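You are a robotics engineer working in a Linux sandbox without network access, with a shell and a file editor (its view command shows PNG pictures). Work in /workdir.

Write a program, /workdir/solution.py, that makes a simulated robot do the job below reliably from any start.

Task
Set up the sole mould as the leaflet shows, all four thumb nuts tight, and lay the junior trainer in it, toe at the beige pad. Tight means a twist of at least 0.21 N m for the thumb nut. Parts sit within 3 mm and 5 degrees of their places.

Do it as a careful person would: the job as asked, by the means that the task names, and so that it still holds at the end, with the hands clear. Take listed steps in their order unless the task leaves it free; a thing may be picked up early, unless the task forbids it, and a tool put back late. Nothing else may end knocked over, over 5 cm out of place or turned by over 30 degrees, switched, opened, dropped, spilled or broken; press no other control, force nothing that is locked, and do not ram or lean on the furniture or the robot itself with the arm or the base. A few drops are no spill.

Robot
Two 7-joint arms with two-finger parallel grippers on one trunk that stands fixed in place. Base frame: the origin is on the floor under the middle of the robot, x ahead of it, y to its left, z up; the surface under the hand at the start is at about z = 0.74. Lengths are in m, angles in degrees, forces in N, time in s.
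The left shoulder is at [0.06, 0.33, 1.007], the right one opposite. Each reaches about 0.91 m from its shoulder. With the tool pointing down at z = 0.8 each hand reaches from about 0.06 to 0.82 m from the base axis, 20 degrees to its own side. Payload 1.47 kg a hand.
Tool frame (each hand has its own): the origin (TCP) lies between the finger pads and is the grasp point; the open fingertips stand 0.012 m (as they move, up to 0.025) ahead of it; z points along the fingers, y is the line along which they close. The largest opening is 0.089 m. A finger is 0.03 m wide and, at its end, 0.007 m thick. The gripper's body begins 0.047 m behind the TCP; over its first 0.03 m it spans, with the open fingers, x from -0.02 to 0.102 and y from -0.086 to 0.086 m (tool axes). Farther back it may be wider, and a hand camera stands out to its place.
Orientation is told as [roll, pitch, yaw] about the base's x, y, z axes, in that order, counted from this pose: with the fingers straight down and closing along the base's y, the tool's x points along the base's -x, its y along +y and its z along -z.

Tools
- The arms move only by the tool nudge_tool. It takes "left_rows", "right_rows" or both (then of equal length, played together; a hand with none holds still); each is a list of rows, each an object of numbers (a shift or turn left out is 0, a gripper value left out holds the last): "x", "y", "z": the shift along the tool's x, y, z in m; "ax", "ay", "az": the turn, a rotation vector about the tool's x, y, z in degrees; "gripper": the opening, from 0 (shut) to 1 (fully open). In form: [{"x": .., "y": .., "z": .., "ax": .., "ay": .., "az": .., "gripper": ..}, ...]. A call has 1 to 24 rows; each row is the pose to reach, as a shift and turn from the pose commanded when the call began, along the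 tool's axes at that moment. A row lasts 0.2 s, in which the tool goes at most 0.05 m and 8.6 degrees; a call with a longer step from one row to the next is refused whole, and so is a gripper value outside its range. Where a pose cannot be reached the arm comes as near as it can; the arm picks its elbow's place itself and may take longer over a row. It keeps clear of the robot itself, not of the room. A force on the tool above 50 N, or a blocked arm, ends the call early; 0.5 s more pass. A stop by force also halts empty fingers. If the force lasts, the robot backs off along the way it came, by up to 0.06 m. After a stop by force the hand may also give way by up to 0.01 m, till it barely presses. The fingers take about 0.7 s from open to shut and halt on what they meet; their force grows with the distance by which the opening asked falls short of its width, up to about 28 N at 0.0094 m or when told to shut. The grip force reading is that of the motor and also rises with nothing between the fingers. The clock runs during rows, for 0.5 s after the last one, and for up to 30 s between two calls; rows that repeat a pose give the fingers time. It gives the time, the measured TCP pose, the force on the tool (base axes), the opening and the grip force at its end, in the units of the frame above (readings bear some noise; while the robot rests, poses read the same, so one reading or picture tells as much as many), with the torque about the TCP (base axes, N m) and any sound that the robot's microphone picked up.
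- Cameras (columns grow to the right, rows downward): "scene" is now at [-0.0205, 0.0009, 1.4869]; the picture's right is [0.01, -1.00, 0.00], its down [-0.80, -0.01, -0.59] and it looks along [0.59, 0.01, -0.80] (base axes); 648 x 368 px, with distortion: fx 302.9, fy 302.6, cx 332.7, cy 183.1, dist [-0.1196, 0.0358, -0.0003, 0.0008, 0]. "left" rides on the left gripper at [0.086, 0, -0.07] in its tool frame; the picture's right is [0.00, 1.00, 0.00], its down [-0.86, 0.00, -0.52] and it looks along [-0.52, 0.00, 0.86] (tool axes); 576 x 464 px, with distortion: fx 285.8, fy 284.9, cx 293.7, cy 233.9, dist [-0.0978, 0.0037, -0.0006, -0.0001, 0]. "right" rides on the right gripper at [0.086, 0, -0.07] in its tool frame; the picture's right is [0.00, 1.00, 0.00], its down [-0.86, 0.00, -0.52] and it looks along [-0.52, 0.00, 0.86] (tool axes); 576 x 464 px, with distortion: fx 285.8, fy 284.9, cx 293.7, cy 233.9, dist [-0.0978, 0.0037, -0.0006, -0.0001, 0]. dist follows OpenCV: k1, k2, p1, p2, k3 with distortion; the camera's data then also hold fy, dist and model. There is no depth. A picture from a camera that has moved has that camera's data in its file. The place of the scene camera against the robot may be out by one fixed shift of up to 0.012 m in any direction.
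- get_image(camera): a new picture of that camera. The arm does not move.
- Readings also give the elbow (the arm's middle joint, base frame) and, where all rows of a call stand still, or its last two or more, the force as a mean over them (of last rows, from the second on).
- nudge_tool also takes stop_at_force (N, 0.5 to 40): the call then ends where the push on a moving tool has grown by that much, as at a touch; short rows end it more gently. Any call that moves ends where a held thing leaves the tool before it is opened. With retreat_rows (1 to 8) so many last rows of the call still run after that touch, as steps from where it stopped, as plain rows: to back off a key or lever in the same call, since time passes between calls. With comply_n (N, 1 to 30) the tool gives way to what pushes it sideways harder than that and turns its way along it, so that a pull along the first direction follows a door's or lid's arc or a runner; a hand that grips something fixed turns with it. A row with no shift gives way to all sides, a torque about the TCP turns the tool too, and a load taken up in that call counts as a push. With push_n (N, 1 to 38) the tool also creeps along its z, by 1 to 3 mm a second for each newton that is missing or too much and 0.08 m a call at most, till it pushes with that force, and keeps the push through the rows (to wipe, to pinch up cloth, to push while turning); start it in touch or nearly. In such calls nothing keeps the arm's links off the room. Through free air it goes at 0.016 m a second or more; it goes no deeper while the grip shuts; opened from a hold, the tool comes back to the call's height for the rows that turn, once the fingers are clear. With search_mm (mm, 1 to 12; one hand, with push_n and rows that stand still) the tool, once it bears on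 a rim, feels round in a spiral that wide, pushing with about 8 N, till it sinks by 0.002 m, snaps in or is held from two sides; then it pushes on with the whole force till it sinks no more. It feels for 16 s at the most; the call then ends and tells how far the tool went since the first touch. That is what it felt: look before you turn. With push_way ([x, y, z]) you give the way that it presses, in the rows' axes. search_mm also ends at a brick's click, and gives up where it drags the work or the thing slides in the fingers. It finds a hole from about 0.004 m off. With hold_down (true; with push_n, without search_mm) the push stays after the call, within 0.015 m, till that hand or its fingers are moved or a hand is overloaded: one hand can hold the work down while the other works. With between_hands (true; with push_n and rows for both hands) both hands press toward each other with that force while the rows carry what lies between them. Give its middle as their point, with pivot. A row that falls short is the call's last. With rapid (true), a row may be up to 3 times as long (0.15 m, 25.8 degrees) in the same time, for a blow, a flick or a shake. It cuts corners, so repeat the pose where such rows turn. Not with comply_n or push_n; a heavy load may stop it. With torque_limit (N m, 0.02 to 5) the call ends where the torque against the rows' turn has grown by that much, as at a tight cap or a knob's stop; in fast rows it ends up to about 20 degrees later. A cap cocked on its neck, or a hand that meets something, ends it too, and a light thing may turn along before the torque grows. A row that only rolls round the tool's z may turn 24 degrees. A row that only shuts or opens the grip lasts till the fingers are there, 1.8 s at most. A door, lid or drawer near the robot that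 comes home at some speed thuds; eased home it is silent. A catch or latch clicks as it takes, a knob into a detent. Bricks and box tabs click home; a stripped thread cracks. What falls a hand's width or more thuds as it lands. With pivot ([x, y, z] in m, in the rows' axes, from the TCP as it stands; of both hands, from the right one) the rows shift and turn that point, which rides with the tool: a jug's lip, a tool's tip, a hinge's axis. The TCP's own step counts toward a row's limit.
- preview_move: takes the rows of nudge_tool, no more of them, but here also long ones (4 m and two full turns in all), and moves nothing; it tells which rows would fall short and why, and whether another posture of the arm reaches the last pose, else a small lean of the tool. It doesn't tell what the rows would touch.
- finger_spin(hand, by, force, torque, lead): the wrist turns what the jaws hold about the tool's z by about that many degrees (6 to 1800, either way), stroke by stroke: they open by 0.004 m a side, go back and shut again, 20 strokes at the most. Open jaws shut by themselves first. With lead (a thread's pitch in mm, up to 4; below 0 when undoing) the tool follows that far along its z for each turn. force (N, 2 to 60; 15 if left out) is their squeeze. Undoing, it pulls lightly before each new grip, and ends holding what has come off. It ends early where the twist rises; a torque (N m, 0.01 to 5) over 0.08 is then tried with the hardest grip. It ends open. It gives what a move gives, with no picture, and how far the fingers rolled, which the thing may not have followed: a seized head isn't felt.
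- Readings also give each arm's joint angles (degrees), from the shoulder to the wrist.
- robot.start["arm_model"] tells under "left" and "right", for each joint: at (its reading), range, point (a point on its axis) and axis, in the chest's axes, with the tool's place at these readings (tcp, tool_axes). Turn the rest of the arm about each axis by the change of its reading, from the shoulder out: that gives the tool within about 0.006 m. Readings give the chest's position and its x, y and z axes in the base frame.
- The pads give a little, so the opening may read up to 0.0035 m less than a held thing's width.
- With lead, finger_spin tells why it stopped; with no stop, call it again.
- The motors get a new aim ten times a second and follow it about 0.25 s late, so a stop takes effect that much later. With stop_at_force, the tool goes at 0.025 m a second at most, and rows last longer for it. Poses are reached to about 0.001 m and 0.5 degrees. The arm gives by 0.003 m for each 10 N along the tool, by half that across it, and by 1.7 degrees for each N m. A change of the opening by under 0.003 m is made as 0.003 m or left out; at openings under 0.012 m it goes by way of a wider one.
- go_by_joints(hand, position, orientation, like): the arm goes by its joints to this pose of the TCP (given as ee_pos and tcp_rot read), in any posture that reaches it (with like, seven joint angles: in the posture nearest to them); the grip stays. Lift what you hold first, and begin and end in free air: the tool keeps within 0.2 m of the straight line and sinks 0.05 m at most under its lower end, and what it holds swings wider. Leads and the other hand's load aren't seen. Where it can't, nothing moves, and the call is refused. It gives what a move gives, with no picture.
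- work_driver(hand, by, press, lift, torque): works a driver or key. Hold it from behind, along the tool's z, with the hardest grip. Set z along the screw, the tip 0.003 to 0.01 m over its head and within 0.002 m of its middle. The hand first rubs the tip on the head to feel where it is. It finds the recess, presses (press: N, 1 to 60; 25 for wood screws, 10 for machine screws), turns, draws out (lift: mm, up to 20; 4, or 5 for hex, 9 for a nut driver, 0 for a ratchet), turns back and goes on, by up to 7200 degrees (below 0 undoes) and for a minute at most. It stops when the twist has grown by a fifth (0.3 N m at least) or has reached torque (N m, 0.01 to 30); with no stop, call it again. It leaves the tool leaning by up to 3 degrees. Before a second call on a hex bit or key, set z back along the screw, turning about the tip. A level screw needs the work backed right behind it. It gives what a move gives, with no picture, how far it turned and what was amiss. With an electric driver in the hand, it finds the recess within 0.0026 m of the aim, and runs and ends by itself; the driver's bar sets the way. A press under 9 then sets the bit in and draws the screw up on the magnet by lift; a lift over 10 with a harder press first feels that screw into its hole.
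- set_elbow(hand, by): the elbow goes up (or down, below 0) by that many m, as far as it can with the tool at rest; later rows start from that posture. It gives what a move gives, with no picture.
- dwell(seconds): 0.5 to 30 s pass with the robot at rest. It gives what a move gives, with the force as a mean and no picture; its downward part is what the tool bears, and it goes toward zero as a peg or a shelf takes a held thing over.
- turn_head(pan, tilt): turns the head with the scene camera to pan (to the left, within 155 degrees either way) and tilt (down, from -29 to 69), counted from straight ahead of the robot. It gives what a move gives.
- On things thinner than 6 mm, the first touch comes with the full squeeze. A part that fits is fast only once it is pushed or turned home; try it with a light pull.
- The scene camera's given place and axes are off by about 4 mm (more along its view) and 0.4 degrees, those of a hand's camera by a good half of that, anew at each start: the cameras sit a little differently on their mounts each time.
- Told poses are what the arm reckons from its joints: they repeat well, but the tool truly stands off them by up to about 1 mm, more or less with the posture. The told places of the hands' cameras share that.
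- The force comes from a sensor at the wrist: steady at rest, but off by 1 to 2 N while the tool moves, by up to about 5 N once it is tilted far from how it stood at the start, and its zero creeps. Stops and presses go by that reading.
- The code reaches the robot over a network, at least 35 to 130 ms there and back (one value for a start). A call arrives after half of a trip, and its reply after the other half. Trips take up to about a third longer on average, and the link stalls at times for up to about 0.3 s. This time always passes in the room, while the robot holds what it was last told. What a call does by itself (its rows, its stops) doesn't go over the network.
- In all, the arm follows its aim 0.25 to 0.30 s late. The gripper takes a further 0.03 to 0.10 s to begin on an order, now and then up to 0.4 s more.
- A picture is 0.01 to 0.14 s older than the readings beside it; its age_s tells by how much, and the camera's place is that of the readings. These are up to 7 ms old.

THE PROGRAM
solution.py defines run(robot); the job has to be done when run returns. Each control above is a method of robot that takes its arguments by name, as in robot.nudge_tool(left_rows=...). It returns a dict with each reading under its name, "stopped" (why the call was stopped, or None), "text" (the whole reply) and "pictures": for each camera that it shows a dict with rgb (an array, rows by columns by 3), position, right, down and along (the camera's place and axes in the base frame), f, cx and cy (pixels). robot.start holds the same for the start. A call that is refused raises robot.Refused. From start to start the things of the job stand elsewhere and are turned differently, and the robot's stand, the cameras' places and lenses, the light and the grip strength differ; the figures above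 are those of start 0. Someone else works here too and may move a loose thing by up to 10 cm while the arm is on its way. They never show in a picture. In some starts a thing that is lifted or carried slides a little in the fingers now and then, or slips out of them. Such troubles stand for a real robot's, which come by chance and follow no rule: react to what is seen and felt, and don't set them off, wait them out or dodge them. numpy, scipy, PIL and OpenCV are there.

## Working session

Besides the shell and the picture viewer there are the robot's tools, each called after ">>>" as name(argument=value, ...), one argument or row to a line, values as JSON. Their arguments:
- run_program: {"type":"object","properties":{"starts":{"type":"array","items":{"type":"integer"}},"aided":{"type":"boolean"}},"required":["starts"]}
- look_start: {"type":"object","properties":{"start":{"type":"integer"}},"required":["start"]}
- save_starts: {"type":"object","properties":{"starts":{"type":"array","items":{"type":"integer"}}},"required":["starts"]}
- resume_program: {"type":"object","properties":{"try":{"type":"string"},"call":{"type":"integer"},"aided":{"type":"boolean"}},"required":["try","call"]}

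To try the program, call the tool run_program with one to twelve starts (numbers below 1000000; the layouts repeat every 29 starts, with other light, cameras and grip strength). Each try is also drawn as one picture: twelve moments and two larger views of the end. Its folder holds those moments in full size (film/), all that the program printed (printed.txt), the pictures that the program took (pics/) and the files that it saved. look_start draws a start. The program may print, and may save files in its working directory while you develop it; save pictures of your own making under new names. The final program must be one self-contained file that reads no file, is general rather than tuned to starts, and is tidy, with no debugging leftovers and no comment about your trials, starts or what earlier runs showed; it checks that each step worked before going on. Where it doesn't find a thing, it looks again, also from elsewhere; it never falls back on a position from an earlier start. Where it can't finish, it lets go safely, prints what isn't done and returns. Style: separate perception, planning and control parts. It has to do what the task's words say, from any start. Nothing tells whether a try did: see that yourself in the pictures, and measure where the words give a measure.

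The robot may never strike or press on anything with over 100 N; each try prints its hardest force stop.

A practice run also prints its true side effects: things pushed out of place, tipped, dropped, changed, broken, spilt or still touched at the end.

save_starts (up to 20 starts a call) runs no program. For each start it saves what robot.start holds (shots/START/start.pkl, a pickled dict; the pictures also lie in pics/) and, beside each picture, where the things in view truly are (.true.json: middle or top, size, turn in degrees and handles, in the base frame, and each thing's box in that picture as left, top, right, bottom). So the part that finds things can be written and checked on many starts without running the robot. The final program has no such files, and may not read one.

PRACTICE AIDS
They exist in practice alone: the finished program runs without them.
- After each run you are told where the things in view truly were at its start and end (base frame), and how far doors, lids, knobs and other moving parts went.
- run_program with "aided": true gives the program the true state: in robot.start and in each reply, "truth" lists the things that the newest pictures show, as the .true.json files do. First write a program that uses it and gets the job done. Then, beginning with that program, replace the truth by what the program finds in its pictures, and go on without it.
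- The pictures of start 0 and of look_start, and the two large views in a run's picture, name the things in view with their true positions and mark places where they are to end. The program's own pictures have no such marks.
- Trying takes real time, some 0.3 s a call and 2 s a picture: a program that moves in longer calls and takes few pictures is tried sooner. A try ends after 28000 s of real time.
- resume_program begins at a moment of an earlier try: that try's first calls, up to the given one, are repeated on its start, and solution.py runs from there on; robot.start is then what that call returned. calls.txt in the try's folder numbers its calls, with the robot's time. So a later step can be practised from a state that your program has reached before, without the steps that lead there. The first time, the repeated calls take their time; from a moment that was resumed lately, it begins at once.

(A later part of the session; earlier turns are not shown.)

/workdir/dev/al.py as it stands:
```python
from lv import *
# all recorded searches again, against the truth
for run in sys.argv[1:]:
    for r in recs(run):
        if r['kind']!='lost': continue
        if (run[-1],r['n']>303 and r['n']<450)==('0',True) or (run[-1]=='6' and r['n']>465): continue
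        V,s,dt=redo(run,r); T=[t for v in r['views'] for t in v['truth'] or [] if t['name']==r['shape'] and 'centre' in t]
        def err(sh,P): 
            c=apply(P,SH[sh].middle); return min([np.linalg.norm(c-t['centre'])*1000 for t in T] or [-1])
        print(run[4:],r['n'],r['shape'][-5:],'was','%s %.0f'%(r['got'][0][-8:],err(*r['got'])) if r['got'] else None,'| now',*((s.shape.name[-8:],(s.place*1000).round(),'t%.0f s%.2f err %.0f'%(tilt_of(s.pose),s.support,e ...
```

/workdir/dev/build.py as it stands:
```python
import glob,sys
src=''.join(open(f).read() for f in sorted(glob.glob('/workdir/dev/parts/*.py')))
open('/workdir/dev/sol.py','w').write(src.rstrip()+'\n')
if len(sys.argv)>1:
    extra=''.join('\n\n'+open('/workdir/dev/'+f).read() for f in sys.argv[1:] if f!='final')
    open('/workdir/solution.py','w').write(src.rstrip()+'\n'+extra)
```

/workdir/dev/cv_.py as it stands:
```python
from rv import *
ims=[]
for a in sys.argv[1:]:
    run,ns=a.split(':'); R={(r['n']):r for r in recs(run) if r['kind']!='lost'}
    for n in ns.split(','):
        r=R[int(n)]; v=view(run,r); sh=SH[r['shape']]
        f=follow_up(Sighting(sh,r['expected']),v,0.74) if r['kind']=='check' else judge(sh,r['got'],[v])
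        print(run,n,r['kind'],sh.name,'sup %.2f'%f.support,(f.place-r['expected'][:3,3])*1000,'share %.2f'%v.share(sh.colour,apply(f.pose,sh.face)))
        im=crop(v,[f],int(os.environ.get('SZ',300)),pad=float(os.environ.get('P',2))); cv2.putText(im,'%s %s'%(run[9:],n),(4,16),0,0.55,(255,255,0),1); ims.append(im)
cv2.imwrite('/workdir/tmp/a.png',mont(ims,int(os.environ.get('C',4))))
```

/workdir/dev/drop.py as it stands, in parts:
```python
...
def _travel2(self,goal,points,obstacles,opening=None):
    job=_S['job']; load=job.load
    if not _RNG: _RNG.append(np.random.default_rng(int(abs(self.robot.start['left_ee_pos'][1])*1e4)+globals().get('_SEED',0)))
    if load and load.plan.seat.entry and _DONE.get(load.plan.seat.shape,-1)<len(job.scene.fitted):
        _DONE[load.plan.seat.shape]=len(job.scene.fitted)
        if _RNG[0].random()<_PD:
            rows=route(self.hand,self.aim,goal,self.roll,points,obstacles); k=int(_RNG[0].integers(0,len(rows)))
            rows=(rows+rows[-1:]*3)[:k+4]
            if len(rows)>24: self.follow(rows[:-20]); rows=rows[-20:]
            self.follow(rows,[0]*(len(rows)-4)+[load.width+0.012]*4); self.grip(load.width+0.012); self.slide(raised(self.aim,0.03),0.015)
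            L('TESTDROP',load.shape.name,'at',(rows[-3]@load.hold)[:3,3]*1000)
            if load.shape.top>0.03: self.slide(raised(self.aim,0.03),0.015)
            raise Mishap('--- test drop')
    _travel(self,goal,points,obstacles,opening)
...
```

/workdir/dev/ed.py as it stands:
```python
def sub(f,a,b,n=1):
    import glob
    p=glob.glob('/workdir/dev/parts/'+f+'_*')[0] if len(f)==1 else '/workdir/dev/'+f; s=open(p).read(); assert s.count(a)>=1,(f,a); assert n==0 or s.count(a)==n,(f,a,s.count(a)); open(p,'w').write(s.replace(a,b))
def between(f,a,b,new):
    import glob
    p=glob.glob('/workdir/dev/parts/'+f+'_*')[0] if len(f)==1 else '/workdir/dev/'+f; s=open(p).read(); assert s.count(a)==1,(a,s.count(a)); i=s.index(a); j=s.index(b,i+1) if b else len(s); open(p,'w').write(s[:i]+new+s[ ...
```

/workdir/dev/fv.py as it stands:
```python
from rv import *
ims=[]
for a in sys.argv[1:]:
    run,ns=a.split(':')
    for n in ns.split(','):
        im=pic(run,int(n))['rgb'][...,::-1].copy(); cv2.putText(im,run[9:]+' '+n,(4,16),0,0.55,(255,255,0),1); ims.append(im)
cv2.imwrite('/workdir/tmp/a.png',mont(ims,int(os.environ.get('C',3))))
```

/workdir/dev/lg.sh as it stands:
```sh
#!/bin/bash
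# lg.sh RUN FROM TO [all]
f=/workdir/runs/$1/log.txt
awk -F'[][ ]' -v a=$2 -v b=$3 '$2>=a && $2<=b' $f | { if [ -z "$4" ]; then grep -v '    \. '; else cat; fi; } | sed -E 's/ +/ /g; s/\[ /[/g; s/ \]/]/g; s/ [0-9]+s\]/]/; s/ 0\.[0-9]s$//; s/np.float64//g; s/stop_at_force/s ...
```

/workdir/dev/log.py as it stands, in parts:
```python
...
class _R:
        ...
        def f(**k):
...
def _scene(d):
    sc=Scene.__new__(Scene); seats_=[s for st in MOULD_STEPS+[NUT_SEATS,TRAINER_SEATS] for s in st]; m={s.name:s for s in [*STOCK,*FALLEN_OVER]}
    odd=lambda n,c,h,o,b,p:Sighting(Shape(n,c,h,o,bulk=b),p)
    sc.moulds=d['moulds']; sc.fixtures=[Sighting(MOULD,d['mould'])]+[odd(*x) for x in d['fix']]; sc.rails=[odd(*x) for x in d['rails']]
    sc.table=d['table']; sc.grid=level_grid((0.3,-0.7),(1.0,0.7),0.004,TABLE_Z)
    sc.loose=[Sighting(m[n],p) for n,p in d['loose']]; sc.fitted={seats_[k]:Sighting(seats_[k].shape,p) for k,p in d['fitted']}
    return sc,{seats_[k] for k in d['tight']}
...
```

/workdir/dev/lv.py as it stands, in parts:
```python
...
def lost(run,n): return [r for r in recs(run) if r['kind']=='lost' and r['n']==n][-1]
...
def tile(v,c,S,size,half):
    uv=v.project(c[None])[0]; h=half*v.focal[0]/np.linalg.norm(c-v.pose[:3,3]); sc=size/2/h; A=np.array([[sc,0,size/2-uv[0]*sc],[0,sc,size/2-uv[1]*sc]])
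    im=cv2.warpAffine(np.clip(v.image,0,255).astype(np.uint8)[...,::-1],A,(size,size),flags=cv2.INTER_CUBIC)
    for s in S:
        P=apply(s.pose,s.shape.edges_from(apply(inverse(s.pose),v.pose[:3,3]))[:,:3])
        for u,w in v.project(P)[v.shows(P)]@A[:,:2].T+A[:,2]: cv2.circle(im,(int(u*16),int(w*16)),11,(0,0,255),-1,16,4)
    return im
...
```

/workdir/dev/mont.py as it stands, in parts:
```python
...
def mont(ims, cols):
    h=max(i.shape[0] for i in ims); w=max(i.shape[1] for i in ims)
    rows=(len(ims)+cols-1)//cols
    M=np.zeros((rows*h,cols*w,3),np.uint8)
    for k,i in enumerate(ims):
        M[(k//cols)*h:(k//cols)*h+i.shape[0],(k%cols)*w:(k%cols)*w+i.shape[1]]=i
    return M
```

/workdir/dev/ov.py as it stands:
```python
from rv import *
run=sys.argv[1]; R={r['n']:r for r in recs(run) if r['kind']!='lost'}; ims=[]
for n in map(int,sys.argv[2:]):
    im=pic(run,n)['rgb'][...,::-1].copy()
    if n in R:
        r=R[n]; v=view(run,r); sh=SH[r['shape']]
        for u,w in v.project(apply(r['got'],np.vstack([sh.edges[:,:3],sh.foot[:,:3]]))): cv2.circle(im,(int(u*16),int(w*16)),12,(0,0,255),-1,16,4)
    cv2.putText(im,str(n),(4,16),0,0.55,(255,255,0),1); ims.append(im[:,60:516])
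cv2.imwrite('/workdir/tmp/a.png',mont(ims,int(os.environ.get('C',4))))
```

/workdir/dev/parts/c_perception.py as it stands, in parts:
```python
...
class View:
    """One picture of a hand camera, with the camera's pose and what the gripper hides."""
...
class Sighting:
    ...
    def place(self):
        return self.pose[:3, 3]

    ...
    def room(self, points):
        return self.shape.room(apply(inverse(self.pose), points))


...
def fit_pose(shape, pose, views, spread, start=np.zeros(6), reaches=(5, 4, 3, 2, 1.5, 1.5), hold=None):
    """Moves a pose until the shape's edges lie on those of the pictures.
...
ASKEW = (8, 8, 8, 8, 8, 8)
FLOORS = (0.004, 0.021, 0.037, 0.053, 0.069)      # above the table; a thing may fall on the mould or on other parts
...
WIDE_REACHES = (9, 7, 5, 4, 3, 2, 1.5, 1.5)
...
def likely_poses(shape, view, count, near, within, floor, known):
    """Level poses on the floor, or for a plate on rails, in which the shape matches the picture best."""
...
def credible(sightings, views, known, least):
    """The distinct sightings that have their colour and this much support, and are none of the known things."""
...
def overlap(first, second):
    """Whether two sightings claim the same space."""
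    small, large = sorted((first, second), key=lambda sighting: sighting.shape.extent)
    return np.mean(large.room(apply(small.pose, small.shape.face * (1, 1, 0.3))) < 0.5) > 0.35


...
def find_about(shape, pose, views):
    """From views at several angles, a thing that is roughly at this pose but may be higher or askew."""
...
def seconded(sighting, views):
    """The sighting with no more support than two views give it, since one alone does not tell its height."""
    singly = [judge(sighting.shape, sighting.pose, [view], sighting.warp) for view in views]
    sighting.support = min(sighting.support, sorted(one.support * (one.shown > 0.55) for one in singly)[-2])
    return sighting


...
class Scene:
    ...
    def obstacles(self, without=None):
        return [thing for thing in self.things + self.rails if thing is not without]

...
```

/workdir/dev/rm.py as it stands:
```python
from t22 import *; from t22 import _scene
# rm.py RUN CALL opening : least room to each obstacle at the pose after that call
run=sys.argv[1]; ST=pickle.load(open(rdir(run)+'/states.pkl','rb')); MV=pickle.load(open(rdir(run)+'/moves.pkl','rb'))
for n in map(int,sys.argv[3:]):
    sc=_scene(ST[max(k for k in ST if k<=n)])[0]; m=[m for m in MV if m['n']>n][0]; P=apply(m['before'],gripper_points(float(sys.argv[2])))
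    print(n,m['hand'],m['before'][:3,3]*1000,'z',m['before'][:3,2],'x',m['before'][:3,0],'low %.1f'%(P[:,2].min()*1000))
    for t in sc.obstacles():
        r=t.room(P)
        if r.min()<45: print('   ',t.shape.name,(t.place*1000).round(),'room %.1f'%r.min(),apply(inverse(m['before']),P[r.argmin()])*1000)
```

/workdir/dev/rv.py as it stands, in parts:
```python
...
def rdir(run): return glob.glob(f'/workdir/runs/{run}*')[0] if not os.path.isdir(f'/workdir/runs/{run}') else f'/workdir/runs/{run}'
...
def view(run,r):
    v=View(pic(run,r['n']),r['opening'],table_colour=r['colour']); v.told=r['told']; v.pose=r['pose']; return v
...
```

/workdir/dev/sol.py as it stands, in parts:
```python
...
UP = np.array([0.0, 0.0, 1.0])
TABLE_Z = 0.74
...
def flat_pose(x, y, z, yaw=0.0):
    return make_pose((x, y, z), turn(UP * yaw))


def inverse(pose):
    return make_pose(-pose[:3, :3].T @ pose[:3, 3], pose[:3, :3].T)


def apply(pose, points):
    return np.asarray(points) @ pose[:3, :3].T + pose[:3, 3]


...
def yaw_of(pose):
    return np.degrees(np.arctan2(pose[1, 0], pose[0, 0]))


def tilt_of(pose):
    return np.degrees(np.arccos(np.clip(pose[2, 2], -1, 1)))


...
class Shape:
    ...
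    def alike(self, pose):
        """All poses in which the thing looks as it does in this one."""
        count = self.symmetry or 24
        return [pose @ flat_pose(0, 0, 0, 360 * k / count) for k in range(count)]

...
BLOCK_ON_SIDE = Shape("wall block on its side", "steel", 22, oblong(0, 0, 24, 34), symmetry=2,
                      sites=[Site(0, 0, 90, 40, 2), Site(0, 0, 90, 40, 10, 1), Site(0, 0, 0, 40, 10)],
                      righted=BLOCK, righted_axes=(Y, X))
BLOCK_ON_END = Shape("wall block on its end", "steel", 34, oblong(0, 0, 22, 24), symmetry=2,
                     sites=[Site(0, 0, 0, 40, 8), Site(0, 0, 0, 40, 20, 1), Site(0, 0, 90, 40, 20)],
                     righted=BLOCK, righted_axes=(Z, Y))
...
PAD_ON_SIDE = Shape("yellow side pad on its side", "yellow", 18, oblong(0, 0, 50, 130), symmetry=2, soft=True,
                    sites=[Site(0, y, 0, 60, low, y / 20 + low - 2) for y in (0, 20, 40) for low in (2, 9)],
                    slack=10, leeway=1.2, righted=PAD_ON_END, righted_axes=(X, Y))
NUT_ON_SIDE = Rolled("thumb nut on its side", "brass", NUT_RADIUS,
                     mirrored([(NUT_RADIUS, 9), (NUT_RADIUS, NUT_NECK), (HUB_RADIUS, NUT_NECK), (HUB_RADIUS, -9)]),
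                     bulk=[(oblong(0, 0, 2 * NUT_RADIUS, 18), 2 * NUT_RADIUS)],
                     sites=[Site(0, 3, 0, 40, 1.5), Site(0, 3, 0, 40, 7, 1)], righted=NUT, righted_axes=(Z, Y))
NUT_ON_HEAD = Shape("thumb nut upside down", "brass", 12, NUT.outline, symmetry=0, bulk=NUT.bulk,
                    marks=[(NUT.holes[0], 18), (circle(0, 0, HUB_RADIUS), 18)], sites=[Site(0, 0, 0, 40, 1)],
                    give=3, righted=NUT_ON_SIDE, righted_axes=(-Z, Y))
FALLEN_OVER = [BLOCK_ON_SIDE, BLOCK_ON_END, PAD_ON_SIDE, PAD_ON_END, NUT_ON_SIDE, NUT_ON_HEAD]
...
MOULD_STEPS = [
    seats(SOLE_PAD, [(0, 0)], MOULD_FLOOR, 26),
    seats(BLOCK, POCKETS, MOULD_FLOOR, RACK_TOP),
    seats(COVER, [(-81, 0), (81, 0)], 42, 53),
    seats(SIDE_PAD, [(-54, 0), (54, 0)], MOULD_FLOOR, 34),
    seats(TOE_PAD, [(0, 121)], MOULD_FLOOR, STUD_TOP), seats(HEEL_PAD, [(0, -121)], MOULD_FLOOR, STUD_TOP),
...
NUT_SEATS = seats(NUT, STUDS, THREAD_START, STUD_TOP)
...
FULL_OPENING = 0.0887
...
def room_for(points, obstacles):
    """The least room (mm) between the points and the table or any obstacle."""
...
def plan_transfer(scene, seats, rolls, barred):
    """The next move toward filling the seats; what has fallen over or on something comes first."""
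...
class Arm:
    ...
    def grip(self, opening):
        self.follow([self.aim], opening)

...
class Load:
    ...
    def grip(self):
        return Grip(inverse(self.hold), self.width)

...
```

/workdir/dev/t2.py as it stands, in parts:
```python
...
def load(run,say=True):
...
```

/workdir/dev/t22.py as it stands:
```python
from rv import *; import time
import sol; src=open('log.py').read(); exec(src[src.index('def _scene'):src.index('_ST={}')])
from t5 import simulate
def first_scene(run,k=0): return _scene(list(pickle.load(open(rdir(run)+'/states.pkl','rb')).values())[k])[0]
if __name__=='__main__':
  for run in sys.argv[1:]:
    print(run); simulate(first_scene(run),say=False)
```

```bash
cd /workdir/dev; cat > /tmp/s3.py <<'E'
from lv import *; from t22 import _scene
for run,n in (('023_start6',287),('023_start0',230),('023_start0',213)):
    r=lost(run,n); V=[view(run,v) for v in r['views']]; known=_scene(r['state'])[0].things; kind=SH[r['shape']]
    print(run,n,r['near'])
    for shape in [kind]+[s for s in FALLEN_OVER if s.kind is kind]:
        P=[p for v in V for f in FLOORS for p in likely_poses(shape,v,1,r['near'],0.25,TABLE_Z+f,known)]
        R=[fit_pose(shape,p,V,ASKEW,reaches=WIDE_REACHES) for p in P]; R.sort(key=lambda s:-s.support)
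        print(' ',shape.name,len(P))
        for s in R[:4]:
            a=s.support; b=seconded(s,V).support; f=find_about(shape,s.pose,V); c=f.support
            print('     ',(s.place*1000).round(),round(yaw_of(s.pose)),round(tilt_of(s.pose)),'%.2f %.2f'%(a,b),bool(credible([s],V,known,0)),'->',(f.place*1000).round(),round(tilt_of(f.pose)),'%.2f %.2f'%(c,seconded(f,V).support),bool(credible([f],V,known,0)))
E
./py /tmp/s3.py; W=175 ./lg.sh 023_start2 39 86 | grep -E "PLAN|TESTDROP|MISHAP" | cut -c1-150
```

```text
023_start6 287 [0.52 0.05 0.74]
  yellow side pad 10
      [523.  58. 759.] 113 3 0.18 0.15 True -> [528.  73. 753.] 22 0.31 0.31 False
      [505.  48. 758.] 112 3 0.15 0.09 True -> [523.  48. 744.] 15 0.31 0.30 False
      [522.  77. 776.] 114 4 0.14 0.14 False -> [534.  75. 779.] 18 0.21 0.21 False
      [515.  60. 778.] 121 3 0.14 0.03 False -> [511.  52. 780.] 8 0.16 0.09 True
  yellow side pad on its side 24
      [506.  64. 774.] 112 11 0.82 0.82 False -> [508.  65. 774.] 14 0.96 0.96 False
      [511.  66. 775.] 113 7 0.60 0.60 False -> [510.  65. 775.] 13 0.91 0.91 False
      [507.  68. 769.] 116 8 0.59 0.47 False -> [508.  65. 773.] 12 0.94 0.92 False
      [508.  64. 767.] 111 8 0.58 0.58 False -> [508.  65. 774.] 13 0.95 0.95 False
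  yellow side pad on its end 12
      [570. 112. 776.] 107 5 0.38 0.29 True -> [582.  68. 785.] 18 0.59 0.47 True
      [511.  16. 762.] 118 8 0.35 0.17 True -> [529.  33. 768.] 19 0.40 0.25 True
      [526.  53. 777.] 112 4 0.35 0.34 True -> [591.  59. 796.] 33 0.53 0.42 True
      [558. 105. 777.] 107 4 0.35 0.30 True -> [568.  52. 789.] 22 0.58 0.53 True
023_start0 230 [0.45 0.   0.74]
  yellow side pad 5
      [343.  91. 750.] 0 26 0.27 0.25 True -> [359.  91. 769.] 54 0.43 0.27 True
      [346. 111. 753.] 0 29 0.26 0.26 True -> [350. 113. 756.] 37 0.43 0.33 True
      [541.  32. 785.] 123 9 0.23 0.21 True -> [535.  31. 788.] 5 0.24 0.19 True
      [519.  15. 757.] 122 2 0.22 0.22 True -> [522.  17. 750.] 5 0.27 0.27 True
  yellow side pad on its side 22
      [548.   9. 775.] 122 6 0.71 0.71 False -> [547.   8. 774.] 13 0.95 0.95 False
      [546.   9. 770.] 121 8 0.68 0.67 False -> [546.   8. 775.] 13 0.93 0.93 False
      [549.   9. 775.] 122 7 0.66 0.66 False -> [547.   9. 774.] 13 0.98 0.98 False
      [549.   9. 775.] 122 7 0.66 0.66 False -> [547.   9. 774.] 13 0.98 0.98 False
  yellow side pad on its end 13
      [444. -72. 766.] 121 12 0.59 0.00 False -> [445. -81. 767.] 14 0.68 0.00 False
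      [555.  32. 764.] 122 7 0.41 0.00 False -> [532.   9. 767.] 13 0.63 0.00 False
      [488. -59. 744.] 121 6 0.35 0.14 True -> [452. -57. 764.] 12 0.45 0.00 False
      [459. -67. 764.] 116 4 0.35 0.00 False -> [438. -87. 774.] 16 0.69 0.00 False
023_start0 213 [0.54 0.02 0.74]
  yellow side pad 16
      [ 433. -168.  740.] 93 0 0.94 0.00 False -> [ 432. -169.  740.] 0 1.00 0.00 False
      [ 421. -164.  743.] 88 3 0.64 0.00 False -> [ 422. -164.  744.] 4 0.66 0.00 False
      [ 462. -135.  760.] 92 4 0.59 0.00 False -> [ 462. -134.  760.] 5 0.65 0.00 False
      [ 447. -132.  762.] 95 5 0.47 0.00 False -> [ 427. -159.  746.] 7 0.70 0.00 False
  yellow side pad on its side 24
      [547.   9. 775.] 122 14 0.96 0.96 False -> [548.   9. 775.] 14 0.95 0.95 False
      [548.   9. 775.] 122 14 0.95 0.95 False -> [548.   9. 775.] 14 0.94 0.94 False
      [548.   8. 770.] 122 10 0.76 0.76 False -> [547.   9. 775.] 14 0.96 0.96 False
      [548.   8. 770.] 122 9 0.73 0.73 False -> [547.   9. 774.] 13 0.99 0.99 False
  yellow side pad on its end 14
      [546.   8. 794.] 118 6 0.41 0.41 True -> [533. -18. 803.] 14 0.67 0.44 True
      [588.  44. 762.] 123 6 0.40 0.25 True -> [583.   7. 774.] 23 0.49 0.38 True
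      [551.  17. 793.] 120 3 0.36 0.29 True -> [544. -11. 801.] 14 0.58 0.39 True
      [514. -37. 761.] 118 7 0.34 0.20 True -> [500. -63. 769.] 15 0.47 0.16 True
[50] TESTDROP wall block at [577.56 427.5 795.04]
[50] MISHAP --- test drop
[59] PLAN wall block left at [0. 0.] lean 0 skew 0 cost 0.5 open +15 [536.05 578.48 759.75] yaw 45.7 tilt 4.7 -> [555.22 191.27 758.04] yaw 90.1 tilt 
[61] MISHAP the wall block has been moved
[68] PLAN wall block left at [0. 0.] lean 0 skew 0 cost 0.1 open +15 [584.27 455.42 757.74] yaw 124.6 tilt 1.0 -> [555.22 191.27 758.04] yaw -89.9 til
[84] PLAN wall block left at [0. 5.] lean 16 skew 0 cost 0.8 open +15 [754.24 418.95 739.99] yaw 79.1 tilt 0.0 -> [597.6 29.37 757.97] yaw 90.1 tilt 0
```

```bash
cd /workdir/dev; cat > /tmp/e4.py <<'E'
from ed import *
sub('c','''    return np.mean(large.room(apply(small.pose, small.shape.face * (1, 1, 0.3))) < 0.5) > 0.35''',
'''    inner = apply(inverse(large.pose) @ small.pose, small.shape.face * (1, 1, 0.3))
    return np.mean((large.shape.room(inner) < 0.5) & (inner[:, 2] > -0.013 - 0.02 * large.shape.tilts)) > 0.35''')
E
./py /tmp/e4.py; python3 build.py; (REDO=1 ./py lv.py 023_start6:287,294 & REDO=1 ./py lv.py 023_start0:230,213; wait); cat t5.py | head -40; cat /tmp/q5.py
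```

```text
023_start6 287 yellow side pad on its side [508.  65. 774.] 112 14 0.96 10s
023_start6 294 yellow side pad on its side [507.  65. 773.] 113 12 0.96 7s
023_start0 230 yellow side pad on its side [547.   9. 774.] 122 13 0.98 13s
023_start0 213 yellow side pad on its side [547.   9. 775.] 122 14 0.95 9s
from t2 import *
def rescene(sc):
    m={s.name:s for s in list(STOCK)+[MOULD]}
    for t in sc.things:
        t.shape=m.get(t.shape.name,t.shape)
    return sc
def simulate(sc,say=True):
    out=[]
    for seats_ in MOULD_STEPS+[NUT_SEATS,TRAINER_SEATS]:
        open_=list(seats_)
        n=0
        while open_:
            t=time.time()
            p=plan_transfer(sc,open_,{'left':0,'right':0},set())
            if p is None or n>8:
                print('   NO PLAN',seats_[0].shape.name,[ (x.place*1000,round(yaw_of(x.pose)),round(tilt_of(x.pose))) for x in sc.loose if x.shape is seats_[0].shape]); 
                for x in [x for x in sc.loose if x.shape is seats_[0].shape]:
                    sc.loose.remove(x); s=open_.pop(); x.pose=sc.moulds['left']@s.pose; sc.fitted[s]=x
                break
            n+=1
            relay=p.seat not in open_
            site=p.grip.skew
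            if say or relay or p.cost>4: print('  %-16s %-5s site %d lean %3d cost %.1f open +%.0f pick %s roll %.0f->%.0f %s %.1fs'%(p.thing.shape.name,p.hand,site,p.grip.lean,p.cost,(p.opening-p.grip.width)*1000,(p.thing.place[:2]*1000).round(),posture(p.hand,p.pick)[2],posture(p.hand,p.goal@p.grip.pose)[2],'RELAY %s'%(p.goal[:2,3]*1000).round() if relay else '',time.time()-t))
            p.thing.pose=p.goal
            if not relay:
                sc.loose.remove(p.thing); sc.fitted[p.seat]=p.thing; open_.remove(p.seat)
        if seats_ is NUT_SEATS:
            for s in NUT_SEATS:
                t=time.time(); st=plan_strokes(sc,s)
                print('  strokes',[(x.hand,x.grip.lean,int(x.heading),int(x.length)) for x in st],'%.1fs'%(time.time()-t))
if __name__=='__main__':
  for s in sys.argv[1:]:
    sc=rescene(pickle.load(open(f'/workdir/tmp/scene{s}.pkl','rb'))); print('start',s)
    simulate(sc)
from t22 import *; from t22 import _scene
run='021_start1'; ST=pickle.load(open(rdir(run)+'/states.pkl','rb')); ims=[]
def chain(sc,s,seats_):
    while s.shape.righted:
        t=time.time(); p=plan_transfer(sc,seats_,{'left':0,'right':0},())
        if not p or p.thing is not s: print('   NO PLAN',s.shape.name,'%.1fs'%(time.time()-t)); return
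        tool=p.goal@p.grip.pose
        print('  ',s.shape.name,p.hand,p.grip.lean,p.grip.skew,round(p.cost,1),p.goal[:3,3]*1000,'put slant %.0f'%slant_of(tool),np.round(posture(p.hand,p.pick),2),np.round(posture(p.hand,tool),2),'%.1fs'%(time.time()-t))
        s.pose=p.goal
        if tilt_of(p.goal)>45: s.pose=min((a@s.shape.righting for a in s.shape.alike(p.goal)),key=tilt_of); s.shape=s.shape.righted
if __name__=='__main__':
  for kind,hand,ns,k0,k1,near in ((BLOCK,'left',(122,124,126),107,107,(0.76,0.31)),(NUT,'right',(486,488,490),471,471,(0.74,-0.265))):
    d=ST[k0]; sc=_scene(d)[0]; mount,col=d['arms'][hand]
    T=min((t for t in sc.loose if t.shape is kind),key=lambda t:np.linalg.norm(t.place[:2]-((0.7927,0.362) if kind is BLOCK else (0.7415,-0.265)))); sc.loose.remove(T)
    V=[View(pic(run,n),FULL_OPENING,mount,col) for n in ns]
    t=time.time(); s=find_lost(kind,V,np.r_[near,TABLE_Z],sc.things); print(s.shape.name,s.place*1000,yaw_of(s.pose),tilt_of(s.pose),s.support,time.time()-t)
    ims+=[crop(v,[s],220,pad=2) for v in V]
    sc.loose.append(s); chain(sc,s,MOULD_STEPS[1][-1:] if kind is BLOCK else NUT_SEATS)
  sc=_scene(ST[309])[0]; s=[t for t in sc.loose if t.shape is SIDE_PAD][0]; s.shape=PAD_ON_SIDE; chain(sc,s,MOULD_STEPS[3])
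  cv2.imwrite('/workdir/tmp/a.png',mont(ims,6))
```

```bash
cd /workdir/dev; cat > t44.py <<'E'
from t22 import *; from t22 import _scene
import copy
def upto(sc,step):
    for st in MOULD_STEPS+[NUT_SEATS]:
        if st is step: return
        for s in st:
            t=[x for x in sc.loose if x.shape is s.shape][0]; sc.loose.remove(t); t.pose=sc.moulds['left']@s.pose; sc.fitted[s]=t
rng=np.random.default_rng(int(sys.argv[1]))
for run in sys.argv[2:]:
  for var,step in ((NUT_ON_HEAD,NUT_SEATS),(NUT_ON_SIDE,NUT_SEATS),(PAD_ON_SIDE,MOULD_STEPS[3]),(BLOCK_ON_SIDE,MOULD_STEPS[1]),(BLOCK_ON_END,MOULD_STEPS[1])):
    sc=first_scene(run); upto(sc,step); s=rng.choice([x for x in sc.loose if x.shape is var.kind]); s.shape=var
    for _ in range(200):
        f=rng.random()*(rng.random()<0.55); p=s.place*(1-f)+f*sc.fixtures[0].place+rng.normal(0,0.03,3); P=flat_pose(p[0],p[1],TABLE_Z,rng.random()*360)
        if room_for(apply(P,var.hull)+UP*0.004,sc.obstacles(without=s))>2 and p[0]>0.4: break
    s.pose=P; out=[]; t=time.time(); start=(s.place[:2]*1000).round()
    for k in range(7):
        p=plan_transfer(sc,step,{'left':0,'right':0},())
        if not p or p.thing is not s: out.append('NONE' if s.amiss else 'other'); break
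        out.append('%s%d c%.0f%s'%(p.hand[0],p.grip.lean,p.cost,'R' if tilt_of(p.goal)>45 else 'S' if p.seat in step else ' relay'))
        if p.seat in step: break
        s.pose=p.goal
        if tilt_of(p.goal)>45: s.pose=min((a@s.shape.righting for a in s.shape.alike(p.goal)),key=tilt_of); s.shape=s.shape.righted; out[-1]+='(%.0f,%.0f)'%tuple(s.place[:2]*1000)
    print(run[9:],var.name[-22:],start,' | '.join(out),'%.0fs'%(time.time()-t),flush=True)
E
ls ../runs | tail -22 | tr '\n' ' '; (./py t44.py 1 023_start0 023_start2 021_start1 > /tmp/a0.txt 2>&1 & ./py t44.py 2 023_start6 023_start9 021_start16 > /tmp/a1.txt 2>&1; wait); cat /tmp/a0.txt /tmp/a1.txt | cut -c1-150
```

```text
014_start0 014_start10 015_start0 016_start20 017_start20 018_start20 019_start20 020_start20 020_start6 021_start1 021_start12 021_start14 021_start15 021_start16 021_start17 021_start20 021_start3 022_start0 023_start0 023_start2 023_start6 023_start9 0 thumb nut upside down [ 621. -121.] l-32 c3R(544,-260) | r-32 c2R(540,-260) | other 0s
0 thumb nut on its side [ 747. -376.] r8 c6 relay | l-32 c3R(568,284) | other 3s
0 w side pad on its side [ 439. -183.] l32 c2R(496,-260) | r-32 c3R(532,-252) | other 1s
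0 wall block on its side [717. 256.] l-32 c5R(720,388) | l0 c0S 0s
0 wall block on its end [732. 250.] l16 c6 relay | l-32 c2R(540,-260) | r0 c0S 2s
2 thumb nut upside down [ 712. -186.] l-32 c4R(556,-228) | r-32 c2R(563,-224) | r0 c0S 0s
2 thumb nut on its side [ 755. -300.] r-32 c4R(563,-224) | other 0s
2 w side pad on its side [458. -60.] r-32 c4R(839,-337) | r48 c4R(571,-212) | other 0s
2 wall block on its side [751. 312.] l32 c10 relay | l-32 c2R(540,-224) | other 5s
2 wall block on its end [519. 614.] l-32 c2R(512,348) | other 0s
1 thumb nut upside down [ 616. -133.] r-32 c3R(571,-296) | r-32 c2R(567,-292) | other 0s
1 thumb nut on its side [ 617. -240.] r-32 c3R(567,-292) | other 0s
1 w side pad on its side [ 451. -229.] r-32 c2R(535,-268) | r-32 c3R(543,-280) | other 1s
1 wall block on its side [743. 346.] l-32 c5R(780,384) | other 0s
1 wall block on its end [684. 334.] l-32 c6R(712,300) | other 0s
6 thumb nut upside down [ 612. -234.] l-32 c3R(572,-292) | r-32 c2R(568,-288) | other 0s
6 thumb nut on its side [ 802. -335.] r-32 c3R(568,-288) | other 0s
6 w side pad on its side [ 420. -167.] l32 c3R(592,-300) | r-40 c3R(592,-301) | other 1s
6 wall block on its side [738. 255.] l55 c8R(600,520) | l0 c0S 0s
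6 wall block on its end [734. 303.] l-32 c4R(744,316) | other 0s
9 thumb nut upside down [ 729. -342.] r-32 c3R(520,-227) | r-32 c6R(516,-227) | r0 c0S 0s
9 thumb nut on its side [798. -98.] r24 c6 relay | r-32 c3R(516,-227) | other 3s
9 w side pad on its side [ 523. -146.] r-32 c2R(624,-167) | l-55 c5R(504,-224) | other 1s
9 wall block on its side [847. 357.] l24 c6 relay | l-32 c3R(492,-240) | other 2s
9 wall block on its end [562. 430.] l-32 c2R(736,352) | other 0s
16 thumb nut upside down [ 741. -133.] r-32 c3R(585,-299) | r-32 c2R(585,-295) | r0 c0S 0s
16 thumb nut on its side [ 868. -284.] r24 c7 relay | l-32 c3R(568,268) | other 1s
16 w side pad on its side [464. -96.] r-32 c5R(650,-422) | r-32 c5R(573,-255) | other 0s
16 wall block on its side [658. 202.] l16 c6 relay | r-32 c2R(577,-271) | other 2s
16 wall block on its end [785. 212.] l16 c5 relay | r-32 c2R(585,-295) | other 1s
```

```bash
cd /workdir/dev; grep -h "wall block" ../runs/02[1-3]*/log.txt | grep -E "tilt 1[0-9][0-9]( |$)" | grep -v PLAN | cut -c1-170 | head -5; grep -l "tilt 180" ../runs/02[1-3]*/log.txt; grep -H -E "yellow.*truth.*tilt 1[78]" ../runs/02[1-3]*/log.txt | head -3 | cut -c1-200
```

```text
../runs/021_start1/log.txt
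../runs/023_start9/log.txt
```

```bash
cd /workdir/dev; cat > /tmp/s5.py <<'E'
from lv import *
ims=[]
for run,n,c in (('023_start6',60,(571,137)),('023_start6',141,(542,-177))):
    for v in lost(run,n)['views']: ims.append(tile(view(run,v),np.array([*c,751])/1000,[],200,0.035))
for n in (122,124,126): 
    d=pickle.load(open(rdir('021_start1')+'/states.pkl','rb'))[107]; m,col=d['arms']['left']; ims.append(tile(View(pic('021_start1',n),FULL_OPENING,m,col),np.array([.7927,.362,.751]),[],200,0.05))
cv2.imwrite('/workdir/tmp/a.png',mont(ims,9))
E
./py /tmp/s5.py
```

```text
(no output)
```

View /workdir/tmp/a.png

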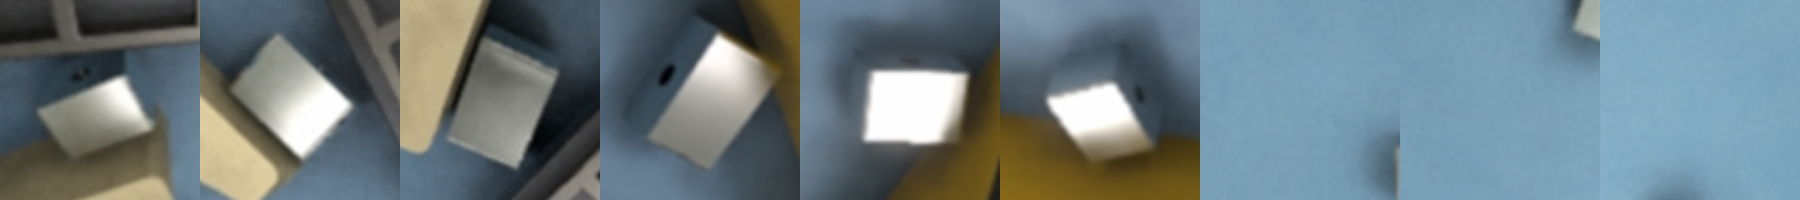

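```bash
cd /workdir/dev; sed -i 's/k=int(_RNG\[0\].integers(0,len(rows)))/k=int(_RNG[0].integers(0,len(rows)))*int(_RNG[0].random()>0.3)/' drop.py; echo '_PD=0.35' > x_pd.py; python3 build.py log.py skip.py drop.py x_pd.py; python3 mock.py
```

```text
(no output)
```

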